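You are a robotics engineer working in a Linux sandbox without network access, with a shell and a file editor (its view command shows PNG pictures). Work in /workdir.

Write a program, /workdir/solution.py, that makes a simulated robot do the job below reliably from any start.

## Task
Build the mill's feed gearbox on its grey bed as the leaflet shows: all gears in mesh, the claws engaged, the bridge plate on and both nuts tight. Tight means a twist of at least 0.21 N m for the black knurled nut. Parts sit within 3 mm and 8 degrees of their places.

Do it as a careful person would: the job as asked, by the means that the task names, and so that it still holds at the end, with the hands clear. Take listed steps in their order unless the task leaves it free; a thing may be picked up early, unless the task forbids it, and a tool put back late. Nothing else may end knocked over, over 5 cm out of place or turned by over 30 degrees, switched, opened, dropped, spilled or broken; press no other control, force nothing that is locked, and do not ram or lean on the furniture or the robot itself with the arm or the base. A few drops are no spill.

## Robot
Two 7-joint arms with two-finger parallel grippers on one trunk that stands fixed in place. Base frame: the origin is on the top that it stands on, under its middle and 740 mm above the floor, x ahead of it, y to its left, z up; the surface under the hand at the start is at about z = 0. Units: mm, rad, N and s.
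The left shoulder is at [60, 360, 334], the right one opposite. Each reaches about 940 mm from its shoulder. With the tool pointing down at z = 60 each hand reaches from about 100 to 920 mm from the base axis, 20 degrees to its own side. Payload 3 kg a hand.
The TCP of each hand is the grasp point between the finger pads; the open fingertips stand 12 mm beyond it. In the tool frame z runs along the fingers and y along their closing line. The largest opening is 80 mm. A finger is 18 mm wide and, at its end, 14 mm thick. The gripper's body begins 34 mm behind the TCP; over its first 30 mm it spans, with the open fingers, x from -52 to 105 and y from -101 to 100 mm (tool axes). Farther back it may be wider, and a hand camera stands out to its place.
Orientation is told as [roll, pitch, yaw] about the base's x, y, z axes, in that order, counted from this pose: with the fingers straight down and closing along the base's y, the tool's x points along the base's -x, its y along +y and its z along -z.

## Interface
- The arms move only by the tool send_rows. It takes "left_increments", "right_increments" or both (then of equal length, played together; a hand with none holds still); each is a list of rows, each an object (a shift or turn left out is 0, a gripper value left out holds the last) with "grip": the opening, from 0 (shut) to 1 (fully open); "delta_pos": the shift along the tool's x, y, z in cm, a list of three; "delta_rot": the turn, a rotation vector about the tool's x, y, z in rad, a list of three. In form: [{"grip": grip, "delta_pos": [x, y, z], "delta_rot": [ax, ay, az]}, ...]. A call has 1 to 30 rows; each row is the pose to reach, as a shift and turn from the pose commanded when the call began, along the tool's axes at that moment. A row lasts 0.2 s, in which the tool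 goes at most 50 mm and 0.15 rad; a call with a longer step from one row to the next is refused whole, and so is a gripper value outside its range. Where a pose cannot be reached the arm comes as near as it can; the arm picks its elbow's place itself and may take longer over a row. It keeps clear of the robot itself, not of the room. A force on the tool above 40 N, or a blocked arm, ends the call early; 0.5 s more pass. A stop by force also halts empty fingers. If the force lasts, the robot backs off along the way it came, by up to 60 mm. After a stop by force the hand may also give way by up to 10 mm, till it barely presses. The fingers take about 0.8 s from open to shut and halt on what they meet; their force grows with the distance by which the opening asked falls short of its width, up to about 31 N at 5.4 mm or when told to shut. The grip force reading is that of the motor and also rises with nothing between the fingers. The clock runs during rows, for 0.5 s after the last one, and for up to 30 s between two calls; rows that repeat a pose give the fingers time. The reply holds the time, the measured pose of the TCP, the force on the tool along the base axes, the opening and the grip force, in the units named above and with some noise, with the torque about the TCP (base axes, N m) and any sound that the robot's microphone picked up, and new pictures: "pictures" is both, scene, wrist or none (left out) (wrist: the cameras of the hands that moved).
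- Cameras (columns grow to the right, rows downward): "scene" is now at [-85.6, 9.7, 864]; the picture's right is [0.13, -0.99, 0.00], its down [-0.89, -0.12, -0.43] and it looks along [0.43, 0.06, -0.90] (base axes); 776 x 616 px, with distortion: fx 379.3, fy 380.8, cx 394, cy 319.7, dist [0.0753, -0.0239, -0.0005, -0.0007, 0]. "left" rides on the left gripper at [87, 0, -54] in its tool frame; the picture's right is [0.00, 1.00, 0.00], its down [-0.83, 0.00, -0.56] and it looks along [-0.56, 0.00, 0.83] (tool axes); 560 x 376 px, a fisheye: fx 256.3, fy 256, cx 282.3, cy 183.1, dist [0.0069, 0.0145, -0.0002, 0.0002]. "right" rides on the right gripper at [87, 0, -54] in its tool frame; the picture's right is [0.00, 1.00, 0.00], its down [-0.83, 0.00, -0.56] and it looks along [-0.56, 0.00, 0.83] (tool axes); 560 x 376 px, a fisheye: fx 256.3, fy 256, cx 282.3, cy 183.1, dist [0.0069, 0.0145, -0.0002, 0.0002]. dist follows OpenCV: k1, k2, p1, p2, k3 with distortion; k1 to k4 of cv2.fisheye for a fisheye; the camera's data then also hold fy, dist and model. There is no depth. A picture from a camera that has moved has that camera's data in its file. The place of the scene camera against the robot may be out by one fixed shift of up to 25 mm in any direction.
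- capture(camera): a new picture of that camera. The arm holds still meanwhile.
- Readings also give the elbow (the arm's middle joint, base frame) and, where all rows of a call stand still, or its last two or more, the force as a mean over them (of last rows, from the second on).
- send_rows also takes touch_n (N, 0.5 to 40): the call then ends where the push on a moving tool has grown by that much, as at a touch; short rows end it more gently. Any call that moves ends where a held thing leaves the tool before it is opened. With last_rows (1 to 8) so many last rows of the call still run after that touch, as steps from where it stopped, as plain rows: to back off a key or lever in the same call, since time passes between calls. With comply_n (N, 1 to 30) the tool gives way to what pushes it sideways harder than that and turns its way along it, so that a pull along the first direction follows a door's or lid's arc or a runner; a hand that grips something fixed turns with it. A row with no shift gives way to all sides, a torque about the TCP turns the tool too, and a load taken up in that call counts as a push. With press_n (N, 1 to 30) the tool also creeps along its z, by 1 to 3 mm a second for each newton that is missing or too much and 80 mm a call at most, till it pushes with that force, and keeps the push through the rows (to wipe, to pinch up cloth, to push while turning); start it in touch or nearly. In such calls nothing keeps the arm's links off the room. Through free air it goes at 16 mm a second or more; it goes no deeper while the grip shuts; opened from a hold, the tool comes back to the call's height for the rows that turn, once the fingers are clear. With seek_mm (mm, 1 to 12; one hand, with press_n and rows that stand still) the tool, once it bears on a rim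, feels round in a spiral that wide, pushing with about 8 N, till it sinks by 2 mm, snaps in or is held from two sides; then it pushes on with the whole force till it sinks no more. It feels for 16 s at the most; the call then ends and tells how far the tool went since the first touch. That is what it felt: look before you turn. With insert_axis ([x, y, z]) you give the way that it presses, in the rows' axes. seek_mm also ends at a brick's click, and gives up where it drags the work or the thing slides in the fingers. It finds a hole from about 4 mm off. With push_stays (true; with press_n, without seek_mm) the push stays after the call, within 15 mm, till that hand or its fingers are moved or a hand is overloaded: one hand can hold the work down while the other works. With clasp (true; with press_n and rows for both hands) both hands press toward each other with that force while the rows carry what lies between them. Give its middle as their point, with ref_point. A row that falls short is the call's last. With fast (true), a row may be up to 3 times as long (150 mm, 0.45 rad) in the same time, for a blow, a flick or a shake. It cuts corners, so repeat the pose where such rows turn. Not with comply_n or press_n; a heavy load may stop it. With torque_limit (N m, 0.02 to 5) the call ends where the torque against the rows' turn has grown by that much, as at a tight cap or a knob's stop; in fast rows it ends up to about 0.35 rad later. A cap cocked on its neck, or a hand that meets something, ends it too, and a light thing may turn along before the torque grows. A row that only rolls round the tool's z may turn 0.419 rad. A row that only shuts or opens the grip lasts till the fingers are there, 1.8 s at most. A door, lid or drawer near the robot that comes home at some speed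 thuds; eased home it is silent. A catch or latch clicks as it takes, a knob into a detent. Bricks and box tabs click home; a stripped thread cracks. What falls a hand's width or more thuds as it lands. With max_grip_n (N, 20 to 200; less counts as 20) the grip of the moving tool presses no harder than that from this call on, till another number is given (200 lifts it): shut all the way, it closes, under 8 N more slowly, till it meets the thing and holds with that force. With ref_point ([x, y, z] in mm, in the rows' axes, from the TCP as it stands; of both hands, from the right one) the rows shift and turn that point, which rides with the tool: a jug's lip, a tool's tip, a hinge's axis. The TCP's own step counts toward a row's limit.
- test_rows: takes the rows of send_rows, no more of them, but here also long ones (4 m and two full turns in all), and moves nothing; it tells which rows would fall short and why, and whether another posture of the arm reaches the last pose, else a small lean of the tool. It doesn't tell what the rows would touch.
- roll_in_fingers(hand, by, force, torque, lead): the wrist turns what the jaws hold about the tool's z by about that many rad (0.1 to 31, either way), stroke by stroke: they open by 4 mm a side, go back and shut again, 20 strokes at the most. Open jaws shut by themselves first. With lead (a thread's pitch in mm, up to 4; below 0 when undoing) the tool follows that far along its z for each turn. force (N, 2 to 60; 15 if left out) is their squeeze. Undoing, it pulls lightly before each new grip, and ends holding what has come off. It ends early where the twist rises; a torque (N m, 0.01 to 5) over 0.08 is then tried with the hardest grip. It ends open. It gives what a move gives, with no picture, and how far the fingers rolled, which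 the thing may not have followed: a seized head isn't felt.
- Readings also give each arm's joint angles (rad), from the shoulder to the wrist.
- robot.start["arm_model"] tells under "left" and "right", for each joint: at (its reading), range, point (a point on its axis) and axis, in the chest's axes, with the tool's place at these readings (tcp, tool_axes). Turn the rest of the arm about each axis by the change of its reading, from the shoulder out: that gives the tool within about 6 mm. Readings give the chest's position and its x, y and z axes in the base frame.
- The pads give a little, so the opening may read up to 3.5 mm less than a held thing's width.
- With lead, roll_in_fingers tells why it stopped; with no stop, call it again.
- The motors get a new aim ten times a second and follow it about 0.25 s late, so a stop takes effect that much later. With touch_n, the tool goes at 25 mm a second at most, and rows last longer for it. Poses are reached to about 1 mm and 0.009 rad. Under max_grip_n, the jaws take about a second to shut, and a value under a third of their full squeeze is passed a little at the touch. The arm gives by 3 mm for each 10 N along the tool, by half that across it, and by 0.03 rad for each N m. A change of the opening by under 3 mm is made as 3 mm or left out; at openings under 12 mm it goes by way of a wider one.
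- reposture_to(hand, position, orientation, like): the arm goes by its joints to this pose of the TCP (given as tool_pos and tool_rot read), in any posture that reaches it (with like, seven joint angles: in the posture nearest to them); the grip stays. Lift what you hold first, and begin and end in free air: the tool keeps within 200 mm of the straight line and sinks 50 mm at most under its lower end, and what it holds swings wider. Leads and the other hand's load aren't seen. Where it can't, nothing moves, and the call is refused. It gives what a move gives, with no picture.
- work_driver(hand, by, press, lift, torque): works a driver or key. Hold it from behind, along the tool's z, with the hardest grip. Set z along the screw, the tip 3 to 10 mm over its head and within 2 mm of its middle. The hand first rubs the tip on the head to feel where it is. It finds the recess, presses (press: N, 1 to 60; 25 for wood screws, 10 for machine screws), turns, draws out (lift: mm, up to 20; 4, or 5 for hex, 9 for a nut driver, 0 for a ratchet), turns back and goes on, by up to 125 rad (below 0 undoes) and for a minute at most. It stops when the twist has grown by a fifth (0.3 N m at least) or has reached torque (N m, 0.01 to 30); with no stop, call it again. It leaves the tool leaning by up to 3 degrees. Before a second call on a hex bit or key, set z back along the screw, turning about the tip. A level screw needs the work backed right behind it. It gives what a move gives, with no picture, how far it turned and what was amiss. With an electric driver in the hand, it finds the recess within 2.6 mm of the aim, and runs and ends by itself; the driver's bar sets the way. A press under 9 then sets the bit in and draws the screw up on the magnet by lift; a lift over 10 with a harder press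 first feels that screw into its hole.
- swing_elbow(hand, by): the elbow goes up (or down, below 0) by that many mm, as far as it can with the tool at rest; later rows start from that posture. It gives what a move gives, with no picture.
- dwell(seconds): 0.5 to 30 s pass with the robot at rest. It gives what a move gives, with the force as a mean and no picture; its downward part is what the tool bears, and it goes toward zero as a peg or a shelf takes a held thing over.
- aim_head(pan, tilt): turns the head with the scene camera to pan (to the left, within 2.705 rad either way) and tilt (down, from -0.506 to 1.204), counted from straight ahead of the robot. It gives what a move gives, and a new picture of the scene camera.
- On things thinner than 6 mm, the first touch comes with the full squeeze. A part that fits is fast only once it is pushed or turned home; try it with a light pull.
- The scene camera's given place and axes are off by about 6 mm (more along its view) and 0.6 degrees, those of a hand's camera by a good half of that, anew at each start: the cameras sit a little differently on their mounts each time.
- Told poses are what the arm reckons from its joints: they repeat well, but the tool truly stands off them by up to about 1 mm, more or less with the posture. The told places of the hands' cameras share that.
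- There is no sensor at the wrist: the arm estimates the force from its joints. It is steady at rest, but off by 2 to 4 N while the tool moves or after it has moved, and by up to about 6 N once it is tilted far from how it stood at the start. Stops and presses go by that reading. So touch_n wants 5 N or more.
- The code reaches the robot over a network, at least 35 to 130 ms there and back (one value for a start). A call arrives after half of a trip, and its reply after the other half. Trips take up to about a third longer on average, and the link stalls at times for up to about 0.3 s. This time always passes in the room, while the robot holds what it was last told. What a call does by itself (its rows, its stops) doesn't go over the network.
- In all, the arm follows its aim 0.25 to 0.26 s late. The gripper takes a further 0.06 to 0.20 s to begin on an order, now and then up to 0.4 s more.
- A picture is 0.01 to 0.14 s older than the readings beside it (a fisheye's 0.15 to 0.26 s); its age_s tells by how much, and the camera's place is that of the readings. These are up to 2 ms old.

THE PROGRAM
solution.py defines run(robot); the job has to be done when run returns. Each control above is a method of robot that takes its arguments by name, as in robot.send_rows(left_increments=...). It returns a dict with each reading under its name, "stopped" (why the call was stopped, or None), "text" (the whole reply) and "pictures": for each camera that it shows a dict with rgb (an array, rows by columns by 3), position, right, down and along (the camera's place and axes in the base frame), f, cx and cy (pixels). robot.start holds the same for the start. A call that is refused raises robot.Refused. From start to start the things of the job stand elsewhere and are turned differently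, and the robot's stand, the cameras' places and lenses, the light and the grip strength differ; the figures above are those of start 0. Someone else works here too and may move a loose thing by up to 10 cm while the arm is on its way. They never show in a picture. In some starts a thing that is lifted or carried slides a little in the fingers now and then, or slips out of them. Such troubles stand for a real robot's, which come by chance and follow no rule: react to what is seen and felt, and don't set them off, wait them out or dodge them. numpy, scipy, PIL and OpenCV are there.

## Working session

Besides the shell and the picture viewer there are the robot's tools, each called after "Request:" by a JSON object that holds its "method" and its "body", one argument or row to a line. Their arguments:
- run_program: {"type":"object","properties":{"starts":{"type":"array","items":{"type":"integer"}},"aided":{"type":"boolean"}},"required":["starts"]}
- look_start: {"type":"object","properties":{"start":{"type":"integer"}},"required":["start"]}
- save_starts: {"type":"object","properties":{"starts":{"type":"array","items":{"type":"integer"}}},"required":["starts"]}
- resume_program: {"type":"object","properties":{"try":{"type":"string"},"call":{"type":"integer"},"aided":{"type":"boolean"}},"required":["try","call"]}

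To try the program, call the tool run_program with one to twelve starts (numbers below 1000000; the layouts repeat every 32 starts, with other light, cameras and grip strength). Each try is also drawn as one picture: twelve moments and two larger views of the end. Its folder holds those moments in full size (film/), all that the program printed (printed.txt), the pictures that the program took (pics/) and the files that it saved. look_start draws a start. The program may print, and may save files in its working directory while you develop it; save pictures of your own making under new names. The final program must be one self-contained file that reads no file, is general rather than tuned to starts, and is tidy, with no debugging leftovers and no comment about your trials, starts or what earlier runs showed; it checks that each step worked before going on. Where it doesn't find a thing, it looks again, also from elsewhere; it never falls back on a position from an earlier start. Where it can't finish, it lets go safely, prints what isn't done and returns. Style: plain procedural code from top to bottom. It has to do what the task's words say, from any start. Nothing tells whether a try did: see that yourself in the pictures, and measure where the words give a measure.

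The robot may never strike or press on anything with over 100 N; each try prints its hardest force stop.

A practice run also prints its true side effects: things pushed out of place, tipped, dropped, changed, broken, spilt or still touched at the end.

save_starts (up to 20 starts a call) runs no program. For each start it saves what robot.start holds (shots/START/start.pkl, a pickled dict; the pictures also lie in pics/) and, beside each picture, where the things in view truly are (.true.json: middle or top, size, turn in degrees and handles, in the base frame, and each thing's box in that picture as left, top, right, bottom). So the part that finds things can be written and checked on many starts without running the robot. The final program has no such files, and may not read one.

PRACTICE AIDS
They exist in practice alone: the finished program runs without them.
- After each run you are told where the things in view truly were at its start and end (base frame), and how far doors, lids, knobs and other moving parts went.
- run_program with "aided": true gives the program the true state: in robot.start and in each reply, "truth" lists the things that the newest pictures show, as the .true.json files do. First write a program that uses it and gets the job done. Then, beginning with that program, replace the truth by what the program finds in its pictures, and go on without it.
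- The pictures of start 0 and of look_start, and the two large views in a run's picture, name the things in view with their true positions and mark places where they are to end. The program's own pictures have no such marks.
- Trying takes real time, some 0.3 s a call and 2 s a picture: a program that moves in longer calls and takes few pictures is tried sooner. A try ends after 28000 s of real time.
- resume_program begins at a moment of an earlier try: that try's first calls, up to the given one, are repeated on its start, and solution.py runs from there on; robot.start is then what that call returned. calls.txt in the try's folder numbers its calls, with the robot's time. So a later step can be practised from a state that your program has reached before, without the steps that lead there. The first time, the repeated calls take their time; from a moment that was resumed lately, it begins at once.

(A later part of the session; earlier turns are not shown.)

```bash
cd /workdir && wc -l src/*.py && cat src/a_head.py src/b_arm.py
```

```text
  239 src/a_head.py
  142 src/b_arm.py
  117 src/c_see.py
   80 src/d_fit.py
  151 src/e_survey.py
  119 src/f_plan.py
  205 src/f_refind.py
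  453 src/g_steps.py
   79 src/x_kin.py
   60 src/x_vis.py
   41 src/y_dbg.py
    9 src/z_survey.py
   40 src/z_t1.py
    7 src/z_t2.py
   19 src/z_t3.py
   37 src/z_t4.py
 1798 total
"""Builds the mill's feed gearbox on its bed. Lengths are in mm, angles in rad, forces in N."""
import cv2
import numpy as np
from scipy.optimize import least_squares
from scipy.spatial import KDTree
from scipy.spatial.transform import Rotation
import pickle, time  #DBG

UP = np.array([0., 0., 1.])
LEVEL = np.eye(3)[:2]
RING = np.array([(np.cos(angle), np.sin(angle), 0.) for angle in np.arange(36) * np.pi / 18])
ALL_YAWS = np.arange(24) * np.pi / 12

# The robot.
HANDS = ('right', 'left')
OTHER = {'right': 'left', 'left': 'right'}
SIDE = {'right': 1, 'left': -1}
DOWNWARD = np.diag([-1., 1., -1.])      # the tool's axes at roll = pitch = yaw = 0
UPPER_ARM, ELBOW_CRANK, FOREARM, WRIST_CRANK, HAND_LENGTH = 316., 82.5, 384., 88., 206.7
MOUNT = np.array([87., 0., -54.]), np.array([[0., -.827, -.5622], [1., 0., 0.], [0., -.5622, .827]])
TRAVEL_HEIGHT, APPROACH_HEIGHT = 195., 165.     # of the TCP, for moves by the joints and for straight ones
TILTS = (0., .2, .35, .55, .7, .85, .95)        # of the hand, where it cannot come straight down
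DIPS = (-.42, -.55)                             # tilts in which it takes a lying part to stand it up
TIPPING_ANGLE = 1.45                            # by which it tips a part that is upside down
FINGER_ROOM, NARROW_ROOM = 14., 2.              # how much wider than a part the fingers come down
RELEASE_ROOM = 9.                               # and go up
MOST_SLIDE = 8.                                 # by which a part may have slid down in the fingers
DETOUR_COST = 20.                               # of putting a part down and taking it again
NUT_TORQUE = .3                                 # N m

# Where a hand looks over the bench from: angle toward the other arm, distance from its shoulder, height and tilt.
NEAR_SPOTS = [(inward, 400., 300., .45) for inward in (-.35, .15, .65, 1.15)]
FAR_SPOTS = [(inward, 540., 290., .25) for inward in (1.1, .6, .1, -.5)] + [(inward, 400., 300., .45) for inward in (-.9, -1.45)]

# The bed. Places on it are counted along its length from the middle axle, positive toward the nearer stud.
BED_MIDDLE, BED_TOP, HOLE_RADIUS = -7.5, 20., 5.2
AXLE_PLACES, AXLE_TOP = (52.5, 0., -52.5), 81.
STUD_PLACES, STUD_TOP, THREAD_PITCH = (100., -115.), 86., 1.25
STAND_PLACES, STAND_FLOOR = (-40., 0., 40.), 6.
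KIT_REACH = 440.        # the kit lies within this distance to either side of its bed

# Colours as middle and spread of (log brightness, log red/green, log blue/green) against the mat.
COLOURS = {
    'mat': ((0., 0., 0.), (2., .07, .06)),
    'grey': ((.25, .17, .11), (.3, .06, .06)),
    'bright': ((.85, .19, .15), (.33, .06, .06)),
    'black': ((-.2, .17, .18), (.35, .07, .07)),
    'cream': ((.75, .25, 0.), (.35, .06, .07)),
    'brass': ((.3, .38, -.85), (.6, .14, .3)),
    'copper': ((-.1, .56, -.3), (.6, .17, .2)),
    'wood': ((.1, .46, -.28), (.35, .08, .1)),
    'blue': ((0., .03, .33), (.6, .1, .11)),
}

# The things as they stand upright, with heights from their foot.
#   size: length, width and height of a flat thing      body: (radius, bottom, top) of a round thing's cylinders
#   rims: (radius, height) of its sharp edges           teeth: their number and outer radius
#   face: (inner radius, outer radius, height) of the coloured face by which it is known
#   grips: (width between the fingers, height of the TCP, steepest tilt of the hand)
#   lying: height of the foot and slope of the axis when it lies on its side
THINGS = {
    'bed': dict(size=(265., 84., BED_TOP), colour='grey'),
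    'lugs': dict(size=(310., 26., 10.), colour='grey'),
    'stand': dict(size=(128., 48., 20.), colour='wood'),
    'plate': dict(size=(244., 30., 10.), colour='bright', grips=[(30., 13.5, .35)]),
    'stud': dict(body=[(4., 0., 66.)], rims=[(3., 66.)]),
    'axle': dict(body=[(5., 0., 76.)], rims=[(2.9, 0.), (2.9, 76.)], colour='bright', face=(0., 3., 76.),
                 grips=[(10., 63., 1.)], lying=(5., 0.), reversible=True),
    'bush': dict(body=[(12.4, 0., 4.), (7.9, 4., 47.)], colour='copper', face=(4.5, 8., 47.),
                 rims=[(5., 0.), (12.4, 0.), (12.4, 4.), (7.9, 46.8), (5., 46.8)],
                 grips=[(16., 42., 1.)], lying=(12.7, -.104)),
    'black gear': dict(body=[(14.5, 0., 12.), (12.2, 12., 42.)], teeth=(14, 20.), colour='black', face=(8.5, 12.2, 42.),
                       rims=[(8.2, 0.), (14.5, 0.), (14.5, 11.2), (12.2, 41.3), (8.2, 41.3)],
                       grips=[(24., 39., 1.)], lying=(22., -.24)),
    'steel gear': dict(body=[(31.7, 0., 12.), (13.6, 12., 18.)], teeth=(28, 37.5), colour='bright', face=(14., 32., 12.), height=23.,
                       rims=[(8.1, 0.), (31.7, 0.), (31.7, 11.), (13.6, 17.2), (8.1, 17.2)],
                       grips=[(27., 24.7, .35), (74., 13.5, .85)], lying=(37., 0.)),
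    'spacer': dict(body=[(12.3, 0., 23.)], colour='bright', face=(8.5, 12.3, 22.5),
                   rims=[(8.1, 0.), (12.3, 0.), (12.3, 22.1), (8.1, 22.1)],
                   grips=[(24., 26., 1.)], lying=(12., 0.), reversible=True),
    'brass gear': dict(body=[(17., 5., 17.), (12., 17., 24.)], teeth=(16, 22.5), colour='brass',
                       face=(9., 18., 20.), rims=[(8.1, 5.5), (17., 5.5), (17., 16.3), (12., 23.3), (8.1, 23.3)],
                       grips=[(44., 19., 1.), (24., 30., .35)], lying=(22., 0.)),
    'cream gear': dict(body=[(29.3, 0., 12.), (13.6, 12., 19.)], teeth=(26, 35.), colour='cream', face=(9., 30., 12.),
                       rims=[(8.1, 0.), (29.3, 0.), (29.3, 11.), (13.6, 18.), (8.1, 18.)],
                       grips=[(69., 13.5, .85), (27., 25., .35)], lying=(34.5, 0.)),
    'pillar': dict(body=[(10.2, 0., 48.)], colour='blue', face=(4., 10.3, 47.5),
                   rims=[(4., 0.), (10.2, 0.), (10.2, 47.2), (4., 47.2)],
                   grips=[(20., 42., 1.)], lying=(10., 0.), reversible=True),
    'nut': dict(body=[(8.7, 0., 5.), (14.8, 5., 17.)], colour='black', face=(5., 14.4, 17.),
                rims=[(4.4, .3), (8.7, .3), (8.7, 5.), (14.8, 5.5), (14.8, 16.2), (4.4, 16.2)],
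                grips=[(29., 17., 1.)], lying=(14.6, 0.)),
}

# The leaflet's steps as (part, place on the bed, height of the part's foot when it is home).
STEPS = ([('axle', along, 5.) for along in AXLE_PLACES] + [('bush', along, 20.) for along in AXLE_PLACES] +
         [('black gear', 52.5, 24.), ('steel gear', 0., 24.), ('spacer', -52.5, 24.), ('brass gear', 0., 42.),
          ('cream gear', -52.5, 47.)] + [('pillar', along, 20.) for along in STUD_PLACES] +
         [('plate', BED_MIDDLE, 68.)] + [('nut', along, 78.) for along in STUD_PLACES])

# Parts that may have to be turned to go home: how high they stand when teeth or claws meet end on, and the turns to try.
TURNS = {'steel gear': (12., (.11, .055, -.055, .028, -.083, .083, -.028)),
         'cream gear': (12., (.12, .06, -.06, .03, -.09, .09, -.03)),
         'brass gear': (5., (.7, -.7, .35, -.35, 1.05, -1.05)),
         'plate': (0., (.012, -.012, .024, -.024))}

S = {}      # all that the program has learnt so far


class Stuck(Exception):
    """A step cannot be finished."""


class Dropped(Exception):
    """The part has left the fingers."""


# ---------------------------------------------------------------- geometry

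def turn(axis, angle):
    x, y, z = axis
    k = np.array([[0., -z, y], [z, 0., -x], [-y, x, 0.]])
    return np.eye(3) + np.sin(angle) * k + (1 - np.cos(angle)) * k @ k


def turn_vector(matrix):
    return cv2.Rodrigues(matrix)[0].ravel()


def dot(a, b):
    return np.sum(a * b, -1, keepdims=True)


def wrap(angle, period=2 * np.pi):
    return (angle + period / 2) % period - period / 2


def heading(angle):
    return np.stack([np.cos(angle), np.sin(angle), np.zeros_like(angle)], -1)


def bearing(vector):
    return float(np.arctan2(vector[1], vector[0]))


def at_height(point, z):
    return np.array([point[0], point[1], z], float)


def apart(a, b):
    return float(np.hypot(a[0] - b[0], a[1] - b[1]))


def floor_grid(centre, reach_x, reach_y, cell):
    xs = centre[0] + np.arange(-reach_x, reach_x + cell / 2, cell)
    ys = centre[1] + np.arange(-reach_y, reach_y + cell / 2, cell)
    return np.dstack(np.meshgrid(xs, ys, [0.], indexing='ij'))


def yaw_of(axes):
    return bearing(axes[:, 1]) - np.pi / 2


def tool_axes(yaw, tilt=0.):
    """Fingers down; a tilt about the closing line lifts the camera's side of the hand."""
    return turn(UP, yaw) @ turn((0., 1., 0.), tilt) @ DOWNWARD


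# ---------------------------------------------------------------- things
# A thing has a kind, the place of its foot, a yaw, and a lean by which its top is tipped toward that yaw.

def add_thing(kind, place, yaw=0., loose=True):
    S['things'].append(dict(kind=kind, place=place, yaw=yaw, lean=0., loose=loose, failed=set()))
    return S['things'][-1]


def is_flat(kind):
    return 'size' in THINGS[kind]


def height_of(kind):
    return THINGS[kind]['size'][2] if is_flat(kind) else THINGS[kind].get('height', THINGS[kind]['body'][-1][2])


def axes_of(thing):
    return turn(UP, thing['yaw']) @ turn((0., 1., 0.), thing['lean'])


def middle_of(thing):
    return thing['place'] + axes_of(thing)[:, 2] * height_of(thing['kind']) / 2


def shell(kind):
    """The cylinders of a round thing, teeth included."""
    body = THINGS[kind]['body']
    widest = max(body)[0]
    return [(THINGS[kind].get('teeth', (0, widest))[1] if radius == widest else radius, bottom, top) for radius, bottom, top in body]


def column(radius, bottom, top):
    rings = [(r, top) for r in np.arange(radius, 0, -8.)] + [(radius, z) for z in np.arange(bottom, top - 3, 10.)]
    return np.vstack([r * RING[::1 if r > 14 else 3] + z * UP for r, z in rings])


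def cloud(thing):
    """Points on the outside of a thing."""
    if is_flat(thing['kind']):
        length, width, top = THINGS[thing['kind']]['size']
        points = floor_grid((0, 0), length / 2, width / 2, 4.).reshape(-1, 3) + top * UP
    else:
        points = np.vstack([column(*piece) for piece in shell(thing['kind'])])
    return thing['place'] + points @ axes_of(thing).T


def footprint(thing, points, margin):
    """Which of these points lie within the margin of a thing, seen from above."""
    kind = thing['kind']
    local = np.abs((points - middle_of(thing)) @ turn(UP, thing['yaw']))[..., :2]
    if is_flat(kind):
        return (local - np.array(THINGS[kind]['size'][:2]) / 2).max(-1) < margin
    if is_lying(thing):
        return (local - (height_of(kind) / 2, max(shell(kind))[0])).max(-1) < margin
    return np.linalg.norm(local, axis=-1) < max(shell(kind))[0] + margin


def is_lying(thing):
    return 0 < thing['lean'] < np.pi


def others_than(thing):
    return [other for other in S['things'] if other is not thing]


def on_bed(hand, along, z=0.):
    """A point over the bed's middle line, as that arm reckons it."""
    x, y, yaw = S['bed'][hand]
    return np.array([x, y, z]) + along * heading(yaw)


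# ---------------------------------------------------------------- the arms

def call(name, **arguments):
    reply = getattr(S['robot'], name)(**arguments)
    if 'left_tool_pos' in reply:
        S['reading'] = reply
    if reply.get('stopped') and 'touch_n' not in arguments and 'torque_limit' not in arguments: log('   STOP', name, reply['stopped'][:150], [pose(h)[0] for h in HANDS])  #DBG
    if 'sound' in reply.get('text', ''): log('   SOUND', reply['text'][reply['text'].find('sound'):][:80])  #DBG
    return reply


def pose(hand):
    reading = S['reading']
    axes = Rotation.from_euler('xyz', reading[hand + '_tool_rot']).as_matrix() @ DOWNWARD
    return np.array(reading[hand + '_tool_pos']), axes


def opening(hand):
    return S['reading'][hand + '_gripper_width']


def shoulder(hand):
    return np.array(S['model'][hand]['point'][0]) + S['chest']


def around_shoulder(hand, inward, distance, z, tilt=0.):
    """The pose at that angle (toward the other arm) and distance from a shoulder, with the camera on the near side."""
    angle = SIDE[hand] * inward
    return at_height(shoulder(hand) + distance * heading(angle), z), tool_axes(angle, tilt)


def posture(hand, pos, axes):
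    """The easiest joint angles for a pose and how strained they are, or None where there are none.
    They are sought over the last joint's range and both ways of the wrist. The left arm mirrors the right."""
    mirror = np.array([1., SIDE[hand], 1.])
    tool_x, tool_y, tool_z = (axes * np.outer(mirror, mirror)).T
    q7 = np.tile(np.arange(-3.4, 1.85, .1), 2)[:, None]
    crank = np.sin(q7) * tool_y - np.cos(q7) * tool_x
    wrist = (pos - shoulder(hand)) * mirror - HAND_LENGTH * tool_z - WRIST_CRANK * crank

    bends = np.linspace(3.1, .5, 60)
    along = FOREARM + UPPER_ARM * np.cos(bends) + ELBOW_CRANK * np.sin(bends)
    across = ELBOW_CRANK * (np.cos(bends) - 1) - UPPER_ARM * np.sin(bends)
    span = np.sqrt(dot(wrist, wrist))
    q4, along, across = (np.interp(span, np.hypot(along, across), table) for table in (bends, along, across))

    ratio = along / np.hypot(dot(wrist, crank), dot(wrist, tool_z))
    way = np.repeat([-1, 1], len(q7) // 2)[:, None]
    q6 = wrap(np.arctan2(dot(wrist, crank), dot(wrist, tool_z)) + way * np.arccos(np.minimum(ratio, 1)))
    forearm = np.cos(q6) * tool_z + np.sin(q6) * crank
    fore_x = (wrist - along * forearm) / across
    upper, upper_x = np.cos(q4) * forearm - np.sin(q4) * fore_x, np.sin(q4) * forearm + np.cos(q4) * fore_x
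    wrist_x = np.sin(q6) * tool_z - np.cos(q6) * crank
    q5 = np.arctan2(dot(wrist_x, np.cross(forearm, fore_x)), dot(wrist_x, fore_x))
    lean = np.where(dot(upper * (1, 1, 0), wrist) < 0, -1, 1)
    q1 = np.arctan2(lean * upper[:, 1:2], lean * upper[:, :1])
    q2 = lean * np.arccos(np.clip(upper[:, 2:], -1, 1))
    hinge = heading(q1[:, 0] + np.pi / 2)
    q3 = np.arctan2(dot(upper_x, hinge), dot(upper_x, np.cross(hinge, upper)))

    joints = np.hstack([q1, q2, q3, q4, q5, q6, q7])
    low, high = np.transpose(S['model'][hand]['range'])
    elbow_height = UPPER_ARM * upper[:, 2] + ELBOW_CRANK * upper_x[:, 2]
    valid = ((joints > low + .035) & (joints < high - .035)).all(1) & (ratio[:, 0] < 1) & (q4[:, 0] > .62)
    valid &= (elbow_height > 0) & (np.abs(q5[:, 0]) < 1.7) & (wrist[:, 2] + shoulder(hand)[2] > 150)
    if not valid.any():
        return None
    strain = (320 - elbow_height) / 80 + (1.5 * np.abs(q5) + .15 * (q7 + .7) ** 2 + 6 * np.maximum(np.abs(q4 - 1.9) - .9, 0))[:, 0]
    best = np.where(valid, strain, np.inf).argmin()
    return joints[best], strain[best]


def check_hold(hand):
    held = S['held']
    if held and held['hand'] == hand:
        if 'left the tool' in (S['reading']['stopped'] or '') or opening(hand) < held['width'] - 5:
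            raise Dropped


def jump(hand, pos, axes):
    """Goes to a pose by the joints. Tells whether it got there."""
    found = posture(hand, pos, axes)
    if found is None:
        return False
    try:
        reply = call('reposture_to', hand=hand, position=pos.tolist(), like=found[0].tolist(),
                     orientation=Rotation.from_matrix(axes @ DOWNWARD).as_euler('xyz').tolist())
    except S['robot'].Refused as refusal:
        log('   refused', hand, pose(hand)[0], pos, np.array(S['reading'][hand + '_joint angles']), found[0], refusal)  #DBG
        return False
    arrived = not reply['stopped'] and np.linalg.norm(pose(hand)[0] - pos) < 5
    S['aim'][hand] = (pos, axes) if arrived else pose(hand)
    check_hold(hand)
    return arrived


def row_to(hand, pos, axes, share=1.):
    start, start_axes = S['aim'][hand]
    return dict(delta_pos=(share * start_axes.T @ (pos - start) / 10).tolist(),
                delta_rot=(share * turn_vector(start_axes.T @ axes)).tolist())


def can_reach(hand, *poses):
    """Whether the hand can go straight from one of these poses to the next."""
    text = call('test_rows', **{hand + '_increments': [row_to(hand, *goal) for goal in poses]})['text']
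    if 'fall short' in text: log('   test_rows', hand, poses[-1][0], text[text.find('row '):][:110])  #DBG
    return 'fall short' not in text


def move(hand, pos=None, axes=None, width=None, step=40., rest=0, **options):
    """Goes straight to a pose in steps, sets the opening, and then holds still for some rows. Tells whether it got there."""
    start, start_axes = S['aim'][hand]
    pos = start if pos is None else pos
    axes = start_axes if axes is None else axes
    steps = max(np.linalg.norm(pos - start) / step, np.linalg.norm(turn_vector(start_axes.T @ axes)) / .12)
    count = int(np.clip(np.ceil(steps), 1, 30 - rest))
    rows = [row_to(hand, pos, axes, min(number / count, 1)) for number in range(1, count + rest + 1)]
    if width is not None:
        rows = [dict(row, grip=float(np.clip(width / 80, 0, 1))) for row in rows]
    reply = call('send_rows', **{hand + '_increments': rows}, **options)
    arrived = not reply['stopped'] and np.linalg.norm(pose(hand)[0] - pos) < 4
    S['aim'][hand] = (pos, axes) if arrived and 'press_n' not in options else pose(hand)
    check_hold(hand)
    return arrived


def set_opening(hand, width):
    move(hand, width=width, rest=3)


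def rise(hand, z=APPROACH_HEIGHT):
    pos = S['aim'][hand][0]
    if pos[2] < z - 1:
        move(hand, at_height(pos, z))


def look(hand):
    move(hand, rest=1, pictures='wrist')
    keep(hand, S['reading']['pictures'][hand])  #DBG
    return make_view(hand, S['reading']['pictures'][hand], *pose(hand))
```

```bash
cd /workdir && cat src/g_steps.py
```

```text
# ---------------------------------------------------------------- picking up
# A grip tells the part's width and the fingers' opening, the hand's tilt, where the part's foot is in the tool's axes,
# how far the part's yaw is ahead of the hand's, and the hand's tilt and the part's lean when it is put down again.

def least_height(tilt):
    """The height of the TCP at which the finger tips, the plug or the camera come close to what the part rests on."""
    sin, cos = np.sin(tilt), np.cos(tilt)
    return max(1.5 + 9 * abs(sin) + 12 * cos, 5 + 52 * sin - 44 * cos, 5 - 106 * sin - 42 * cos)


def standing_grips(thing, tilt):
    """Tilted fingers reach as far down as straight ones. The plate can be taken anywhere near its middle."""
    sin, cos = np.sin(tilt), np.cos(tilt)
    holds = [(offset, spin) for offset in np.arange(-60., 61., 20.) for spin in (0., np.pi)] if thing['kind'] == 'plate' else [(0., 0.)]
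    return [dict(width=width, tilt=tilt, spin=spin, later=(tilt, 0.),
                 foot=tool_axes(0., tilt).T @ (offset - max(12 * sin - 9 * cos, 0), 0.,
                                               -max(height + 9 * sin + 12 * cos - 12, least_height(tilt))))
            for width, height, steepest in THINGS[thing['kind']]['grips'] if tilt <= steepest for offset, spin in holds]


def lying_grips(thing, tilt):
    """With its camera dipped toward the part's top the hand can stand the part up; else it can only lay it elsewhere."""
    shape, lean = THINGS[thing['kind']], thing['lean']
    width, height, _ = max(shape['grips'])
    holds = [(tilt, spin, (tilt, lean)) for spin in (0., np.pi)]
    if tilt == 0:
        holds += [(dip, np.pi, (lean + dip, 0.)) for dip in DIPS]
    grips = []
    for hand_tilt, spin, later in holds:
        reach = axes_of(thing)[:, 2] * min(height, height_of(thing['kind']) - 4)
        lift = max(least_height(hand_tilt) - shape['lying'][0] - reach[2], max(shell(thing['kind']))[0] - 28, 0)
        if lift < 11 + 2 * abs(hand_tilt):
            grips.append(dict(width=width, tilt=hand_tilt, spin=spin, later=later,
                              foot=tool_axes(thing['yaw'] - spin, hand_tilt).T @ -(reach + lift * UP)))
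    return grips


def upturned_grips(thing, tilt):
    """A steeply tilted hand can tip a part that is upside down onto its side; else it can only put it elsewhere."""
    radius, bottom, top = max(shell(thing['kind']))
    height = height_of(thing['kind'])
    foot = (-max(12 * np.sin(tilt) - 9 * np.cos(tilt), 0), 0., height - max(height - (bottom + top) / 2 + 3, least_height(tilt)))
    return [dict(width=2 * radius - .5, tilt=tilt, spin=0., foot=tool_axes(0., tilt).T @ foot,
                 later=(tilt - TIPPING_ANGLE, np.pi / 2) if tilt > .8 else (tilt, np.pi))]


def grips_for(thing, tilt):
    """All grips in that tilt; where the hand cannot choose its yaw, also with barely opened fingers for narrow gaps."""
    grips = (lying_grips if is_lying(thing) else upturned_grips if thing['lean'] else standing_grips)(thing, tilt)
    rooms = (FINGER_ROOM, NARROW_ROOM) if has_direction(thing) else (FINGER_ROOM,)
    return [dict(grip, opening=grip['width'] + room, name=(grip['tilt'], grip['spin'], grip['width'] + room, round(grip['foot'][0])))
            for grip in grips for room in rooms]


def has_direction(thing):
    return thing['kind'] == 'plate' or is_lying(thing)


def ways_to_part(hand, points, thing, grip):
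    yaws = [thing['yaw'] - grip['spin']] if has_direction(thing) else ALL_YAWS
    return ways_to(hand, points, thing['place'], grip['foot'], grip['opening'], grip['tilt'], yaws)


def ways_to_seat(hand, points, step, grip):
    (kind, along, seat), (tilt, lean) = step, grip['later']
    if lean or (tilt > .4 and kind == 'nut'):
        return []
    yaws = [S['bed'][hand][2] - grip['spin']] if kind == 'plate' else ALL_YAWS
    return ways_to(hand, points, on_bed(hand, along, seat), grip['foot'], grip['width'] + RELEASE_ROOM, tilt, yaws)


def best_plan(step, built=False):
    """The easiest way to get a part for this step, as (cost, part, hand, grip, whether it can go straight to its seat)."""
    choices = [(hand, thing, obstacles(hand, thing, built)) for hand in S['hands']
               for thing in S['things'] if thing['kind'] == step[0] and thing['loose']]
    plans = []
    for tilt in TILTS:
        for hand, thing, points in choices:
            for grip in grips_for(thing, tilt):
                at_part = [] if ('part', hand, grip['name']) in thing['failed'] else ways_to_part(hand, points, thing, grip)
                if at_part:
                    at_seat = [] if ('seat', hand, grip['name']) in thing['failed'] else ways_to_seat(hand, points, step, grip)
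                    cost = at_part[0][0] + .08 * abs(grip['foot'][0]) + 6 * (grip['opening'] < grip['width'] + FINGER_ROOM)
                    cost += min(at_seat[0][0], DETOUR_COST) / 2 if at_seat else DETOUR_COST * (1 + grip['later'][1])
                    plans.append((cost + 5 * len(thing['failed']), thing, hand, grip, bool(at_seat)))
        if plans and min(plan[0] for plan in plans) < .75 * DETOUR_COST + 8 * tilt:
            break
    return min(plans, key=lambda plan: plan[0], default=None)


def close_on(hand, grasp, top, grip):
    """Lowers the open fingers round a part, a little to one side where they touch something, and shuts them."""
    for shift in (0., .9, -.9, 1.8, -1.8):
        goal = grasp + shift * S['aim'][hand][1][:, 1]
        move(hand, at_height(goal, max(top + 17, BED_TOP + 16, grasp[2] + 4)))
        arrived = move(hand, goal, step=3., touch_n=8) or pose(hand)[0][2] < grasp[2] + 2
        if not arrived: log('   TOUCHED', shift, pose(hand)[0] - grasp, S['reading']['stopped'])  #DBG
        if arrived:
            set_opening(hand, 0.)
            log('   grip', hand, 'width', opening(hand), pose(hand)[0] - grasp)  #DBG
            return grip['width'] - 5 < opening(hand) < grip['width'] + 2.5
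        move(hand, at_height(pose(hand)[0], pose(hand)[0][2] + 4))
    return False


def pick(thing, hand, grip):
    """Goes to a part, measures it and takes it. Tells whether the hand holds it."""
    planned = dict(thing)
    if not come_over(hand, ways_to_part(hand, obstacles(hand, thing), thing, grip)):
        thing['failed'].add(('part', hand, grip['name']))
        return False
    set_opening(hand, grip['opening'])
    D['tag'] = 'high_' + thing['kind'][:5]; D['info'] = dict(thing)  #DBG
    follow_moves(look(hand))
    if apart(thing['place'], planned['place']) > 12:
        return False
    top = cloud(thing)[:, 2].max()
    move(hand, at_height(S['aim'][hand][0], min(top + (100 if thing['kind'] == 'plate' else 45), APPROACH_HEIGHT)))
    D['tag'] = 'low_' + thing['kind'][:5]; D['info'] = dict(thing)  #DBG
    if not measure(look(hand), thing):
        find_again(thing)
        return False
    if abs(wrap(thing['yaw'] - planned['yaw'])) > .3:
        return False
    axes = turn(UP, thing['yaw'] - planned['yaw']) @ S['aim'][hand][1]
    grasp = thing['place'] - axes @ grip['foot']
    move(hand, at_height(grasp, S['aim'][hand][0][2]), axes)
    if close_on(hand, grasp, top, grip):
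        pos, axes = pose(hand)
        S['held'] = dict(grip, thing=thing, hand=hand, width=opening(hand), foot=axes.T @ (thing['place'] - pos) * (1, 0, 1))
    else:
        log('   PICK FAILED', pose(hand)[0] - grasp, S['reading']['stopped'], opening(hand))  #DBG
        thing['failed'].add(('part', hand, grip['name']))
        set_opening(hand, grip['opening'])
    rise(hand)
    return bool(S['held'])


# ---------------------------------------------------------------- putting down

def held_foot(hand):
    pos, axes = pose(hand)
    return pos + axes @ S['held']['foot']


def carry(hand, foot, axes=None, **options):
    """Moves the held part's foot to a point."""
    axes = S['aim'][hand][1] if axes is None else axes
    return move(hand, foot - axes @ S['held']['foot'], axes, **options)


def lower(hand, goal, z, step=2.):
    """Lowers the held part over the goal till its foot is at z or it touches. Returns the foot's height."""
    for height in np.r_[np.arange(held_foot(hand)[2] - 29 * step, z, -29 * step), z]:
        if not carry(hand, at_height(goal, height), step=step, touch_n=8):
            break
    log('   down', held_foot(hand) - at_height(goal, 0), (S['reading']['stopped'] or '')[:18], S['reading'][hand + '_wrist_force'])  #DBG
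    return held_foot(hand)[2]


def let_go(hand):
    width, S['held'] = S['held']['width'], None
    set_opening(hand, width + RELEASE_ROOM)
    rise(hand)


def free_places(hand, thing, points, yaws):
    """Where a part can lie on the open mat, as (place, yaw), the roomiest and handiest first."""
    places = floor_grid((400, S['bed'][hand][1]), 160, 420, 20.).reshape(-1, 3)
    reach = {arm: np.linalg.norm(places - at_height(shoulder(arm), 0), axis=1) for arm in S['hands']}
    awkward = sum(np.maximum(np.abs(distance - 510) - 170, 0) * (1. if arm == hand else .2) for arm, distance in reach.items())
    tree, found = KDTree(points[:, :2]), []
    for yaw in yaws:
        edge = cloud(dict(thing, place=np.zeros(3), yaw=yaw))[::11]
        room = tree.query((places[:, None] + edge)[..., :2], distance_upper_bound=70.)[0].min(1)
        cost = np.maximum(70 - room, 0) + awkward + .03 * np.linalg.norm(places - S['aim'][hand][0], axis=1)
        found += [(cost[index], places[index], yaw) for index in np.flatnonzero(room > 12)]
    return [(place, yaw) for _, place, yaw in sorted(found, key=lambda entry: entry[0])]


def put_down(hand):
    """Puts the held part on a free place of the mat; one that is to lie points toward the robot or across."""
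    held = S['held']
    thing, (tilt, lean) = held['thing'], held['later']
    resting = dict(thing, lean=lean)
    rest = posed(thing, np.zeros(3), 0., lean)['place'][2] if lean else 0.
    z = max(least_height(tilt) - 2 + (tool_axes(0., tilt) @ held['foot'])[2], rest)
    yaws = ALL_YAWS[::2] if thing['kind'] == 'plate' else np.pi + np.arange(-1.3, 1.4, .65) if is_lying(resting) else [0.]
    points, tries = obstacles(hand, thing, built=True), 0
    for place, yaw in free_places(hand, resting, points, yaws)[:400]:
        ways = ways_to(hand, points, at_height(place, z), held['foot'], held['width'] + FINGER_ROOM + 10, tilt,
                       [yaw - held['spin']] if has_direction(resting) else ALL_YAWS)
        if not ways or ways[0][0] > DETOUR_COST:
            continue
        if come_over(hand, ways):
            carry(hand, at_height(place, z + 20))
            lower(hand, place, z - (3 if z == rest else 0), 1.)
            thing.update(place=at_height(held_foot(hand), rest), yaw=yaw, lean=lean, failed=set())
            log('   put down', thing['kind'], thing['place'], 'yaw %.2f lean %.2f cost %.1f' % (yaw, lean, ways[0][0]), 'z', z)  #DBG
            return let_go(hand)
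        tries += 1
        if tries == 4:
            break
    raise Stuck('no free place to put the %s down' % thing['kind'])


# ---------------------------------------------------------------- setting in

def entry_height(step):
    kind, along, _ = step
    return BED_TOP if kind == 'axle' else STUD_TOP if kind == 'plate' or along in STUD_PLACES else AXLE_TOP


def feel_for_hole(hand):
    """Feels round in a spiral till the held part sinks. Returns where its foot then is."""
    down = S['aim'][hand][1].T @ -UP
    move(hand, rest=4, press_n=9, seek_mm=4, insert_axis=down.tolist())
    log('   SEEK', held_foot(hand), S['reading']['t'], S['reading']['stopped'])  #DBG
    return held_foot(hand)


def can_turn(hand, points, foot, axes):
    """Whether the hand has room and a posture with the held part's foot there and these axes."""
    pos = foot - axes @ S['held']['foot']
    return bool(posture(hand, pos, axes)) and gaps(points, pos, axes, S['held']['width'] + RELEASE_ROOM).min() > 0


def slide_on(hand, step):
    """Lowers the held part home, feeling for its hole where it meets a rim and turning it where teeth or claws meet
    end on. Returns how far above its seat the part seems to have stopped."""
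    kind, along, seat = step
    goal, axes, points = on_bed(hand, along, seat), S['aim'][hand][1], obstacles(hand, S['held']['thing'])
    end_on, angles = TURNS.get(kind, (0., ()))
    turns = [turn(UP, angle) @ axes for angle in angles if can_turn(hand, points, goal, turn(UP, angle) @ axes)]
    carry(hand, at_height(goal, entry_height(step) + 12))
    z, felt_at = lower(hand, goal, seat - 1.5), []
    while z > seat + 2:
        vain = sum(abs(height - z) < 2 for height in felt_at)
        may_feel = vain < (1 if z < seat + MOST_SLIDE else 2) and len(felt_at) < 5
        if turns and (abs(z - seat - end_on) < 1.3 or vain or not may_feel):
            carry(hand, at_height(goal, z + 3))
            carry(hand, at_height(goal, z + 3), turns.pop(0))
        elif may_feel:
            felt_at.append(z)
            goal = feel_for_hole(hand)
            carry(hand, goal + UP)
        else:
            break
        z = lower(hand, goal, seat - 1.5)
    return z - seat


def free_turn(hand, step, way):
    """How far the hand can turn that way about the upright with a nut."""
    pos, axes = S['aim'][hand]
    points, angles = obstacles(hand, S['held']['thing']), []
    for angle in way * np.arange(.25, 1.51, .25):
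        if not can_turn(hand, points, on_bed(hand, *step[1:]), turn(UP, angle) @ axes):
            break
        angles.append(angle)
    while angles and not can_reach(hand, *[(pos, turn(UP, angle) @ axes) for angle in angles]):
        angles.pop()
    return angles[-1] if angles else 0.


def stroke(hand, axes, torque):
    """Turns the nut till the hand has these axes or the twist has grown by that much. Returns the angle turned."""
    pos, before = S['aim'][hand]
    angle = wrap(yaw_of(before) - yaw_of(axes))
    move(hand, pos - angle * THREAD_PITCH / (2 * np.pi) * UP, axes, torque_limit=torque)
    log('   stroke %.2f of %.2f' % (wrap(yaw_of(before) - yaw_of(pose(hand)[1])), angle), pose(hand)[0], (S['reading']['stopped'] or '')[:40], S['reading'][hand + '_wrist_force'], S['reading'][hand + '_torque'], S['reading'][hand + '_grasp_force'])  #DBG
    return wrap(yaw_of(before) - yaw_of(pose(hand)[1]))


def start_nut(hand, step, first, last):
    """Sets the held nut on its stud, turns it once and pulls lightly to feel whether the thread has caught."""
    goal = on_bed(hand, step[1], STUD_TOP + 10)
    for _ in range(4):
        carry(hand, goal)
        carry(hand, goal, first)
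        if lower(hand, goal, STUD_TOP - 4, 1.) > STUD_TOP + 1:
            goal = at_height(feel_for_hole(hand), goal[2])
        stroke(hand, last, NUT_TORQUE)
        pos = pose(hand)[0]
        caught = not move(hand, pos + 6 * UP, step=.7, touch_n=10)
        log('   pull', caught, pose(hand)[0] - pos, S['reading'][hand + '_wrist_force'])  #DBG
        if caught:
            move(hand, pos)
            return True
    return False


def screw_on(hand, step):
    """Runs the held nut down, stroke by stroke, and tightens it. Tells whether it is tight."""
    _, along, seat = step
    held = S['held']
    carry(hand, on_bed(hand, along, STUD_TOP + 10))
    first, last = (turn(UP, free_turn(hand, step, way)) @ S['aim'][hand][1] for way in (1, -1))
    if wrap(yaw_of(first) - yaw_of(last)) < .7 or not start_nut(hand, step, first, last):
        return False
    turned, stops = wrap(yaw_of(first) - yaw_of(last)), 0
    place = held_foot(hand)
    while stops < 2 and turned < 60:
        set_opening(hand, held['width'] + RELEASE_ROOM)
        place[2] = max(STUD_TOP - 1 - turned * THREAD_PITCH / (2 * np.pi), seat)
        move(hand, place - first @ held['foot'], first)
        set_opening(hand, 0.)
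        angle = stroke(hand, last, NUT_TORQUE)
        turned += angle
        stops = stops + 1 if S['reading']['stopped'] and (stops == 0 or angle < .9) else int(bool(S['reading']['stopped']))
    log('   turned %.1f' % turned, stops)  #DBG
    if stops < 2 or turned < 25:
        let_go(hand)
        raise Stuck('the nut does not get tight')
    return True


def height_on_pin(hand, thing, step):
    """Looks at a step's pin from close by. Returns the height of the part's foot on it, or None if it is not there."""
    kind, along, seat = step
    middle, reach = (seat + entry_height(step)) / 2, (entry_height(step) - seat) / 2 + 2
    over = on_bed(hand, along, max(seat + height_of(kind) + 35, STUD_TOP + 30))
    if not come_over(hand, ways_to(hand, obstacles(hand, thing), over, np.zeros(3), 80., .2, ALL_YAWS)):
        return None
    move(hand, over, width=80., rest=2)
    D['tag'] = 'pin_' + kind[:5]; D['info'] = dict(thing)  #DBG
    view = look(hand)
    trial = dict(thing, place=on_bed(hand, along, middle), yaw=0., lean=0.)
    trial['place'], score = fit_edges(view, trial, [UP], reach)
    inner, outer, top = THINGS[kind]['face']
    face = sample(likeness(view, THINGS[kind]['colour']), project(view, trial['place'] + top * UP + (inner + outer) / 2 * RING))
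    log('   ON PIN', kind, trial['place'], '%.2f %.2f' % (score, face.mean()), tr(over, kind))  #DBG
    return trial['place'][2] if score > .45 and face.mean() > .1 else None


def settle(hand, thing, step):
    """Looks whether a part that may be on its pin is home. If it sits too high or is gone, it is to be taken again."""
    kind, along, seat = step
    z = height_on_pin(hand, thing, step)
    if z is None:
        find_again(thing)
    else:
        thing.update(place=on_bed(hand, along, z), lean=0., loose=z > seat + 2.5, failed=set())


def set_in(hand, step):
    """Takes the held part to its place, brings it home and lets go. Where it can't, the part is still held."""
    held, (kind, along, seat) = S['held'], step
    thing = held['thing']
    if not come_over(hand, ways_to_seat(hand, obstacles(hand, thing), step, held)):
        return
    if D['aided']: D['tag'] = 'held_' + step[0][:5]; D['info'] = dict(S['held']); look(hand); held_error(hand)  #DBG
    excess = (0. if screw_on(hand, step) else np.inf) if kind == 'nut' else slide_on(hand, step)
    if excess > MOST_SLIDE:
        return rise(hand)
    let_go(hand)
    thing.update(place=on_bed(hand, along, seat), yaw=S['bed'][hand][2], lean=0., loose=False)
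    if excess > 2 and kind not in ('axle', 'plate'):
        settle(hand, thing, step)


# ---------------------------------------------------------------- the job

def fetch(step, aside=False):
    """Makes one try at a step's part: it goes to its seat, or to a handier place. Tells whether the step is done."""
    plan = best_plan(step)
    if plan is None:
        return plan_afresh(step)
    cost, thing, hand, grip, direct = plan
    log(step, hand, grip['name'], thing['place'], 'lean %.2f' % thing['lean'], 'cost %.1f' % cost, direct, 't', S['reading']['t'])  #DBG
    fallen = thing['lean'] > 0
    try:
        if pick(thing, hand, grip) and direct and not aside:
            set_in(hand, step)
        if S['held']:
            put_down(hand)
            if fallen:
                find_again(thing)
    except Dropped:
        foot, S['held'] = held_foot(hand), None
        log('DROPPED', thing['kind'], foot, S['reading']['t'], S['reading']['stopped'])  #DBG
        thing.update(place=at_height(foot, 0.), lean=0., failed=set())
        set_opening(hand, grip['width'] + RELEASE_ROOM)
        rise(hand)
        if apart(foot, on_bed(hand, step[1])) < 25 and thing['kind'] != 'plate':
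            settle(hand, thing, step)
        else:
            find_again(thing)
    return not thing['loose']


def plan_afresh(step):
    """Forgets the grips that failed on this step's parts, to try them once more."""
    parts = [thing for thing in S['things'] if thing['kind'] == step[0] and thing['failed']]
    if not parts:
        raise Stuck('no way to take the ' + step[0])
    for thing in parts:
        thing['failed'] = set()
    return False


def make_room_for_plate():
    """Moves the plate away from the bed where the built gearbox would keep the hand from it."""
    step = next(step for step in STEPS if step[0] == 'plate')
    for _ in range(4):
        later = best_plan(step, built=True)
        log('plate later', later and later[0])  #DBG
        if later and later[0] < 1.5 * DETOUR_COST or best_plan(step) is None:
            return
        fetch(step, aside=True)


def clear_hands():
    hand = S['working']
    if S['held']:
        try:
            put_down(hand)
        except (Stuck, Dropped):
            if S['held']:
                lower(hand, held_foot(hand), 0.)
                let_go(hand)
    if hand:
        withdraw(hand)
        rise(hand, 280.)


def begin(robot):
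    S.clear()
    S.update(robot=robot, reading=robot.start, model=robot.start['arm_model'], chest=np.array(robot.start['chest position']),
             mount={hand: MOUNT for hand in HANDS}, mat={}, bed={}, views=[], things=[], working=None,
             hands=[], clutter=np.zeros((0, 3)), held=None)
    S['aim'] = {hand: pose(hand) for hand in HANDS}


def run(robot):
    begin(robot)
    D['aided'] = 'truth' in robot.start and D['held']  #DBG
    to_do = list(STEPS)
    try:
        survey()
        take_stock()
        map_clutter()
        save('survey')  #DBG
        make_room_for_plate()
        while to_do:
            if not any(fetch(to_do[0]) for _ in range(16)):
                raise Stuck('the %s could not be set in' % to_do[0][0])
            to_do.pop(0)
            save('step%d' % (len(STEPS) - len(to_do)))  #DBG
        print('The gearbox is built.')
    except Stuck as trouble:
        print('Stopped: %s. Not done: %s.' % (trouble, ', '.join(kind for kind, _, _ in to_do)))
    clear_hands()
```

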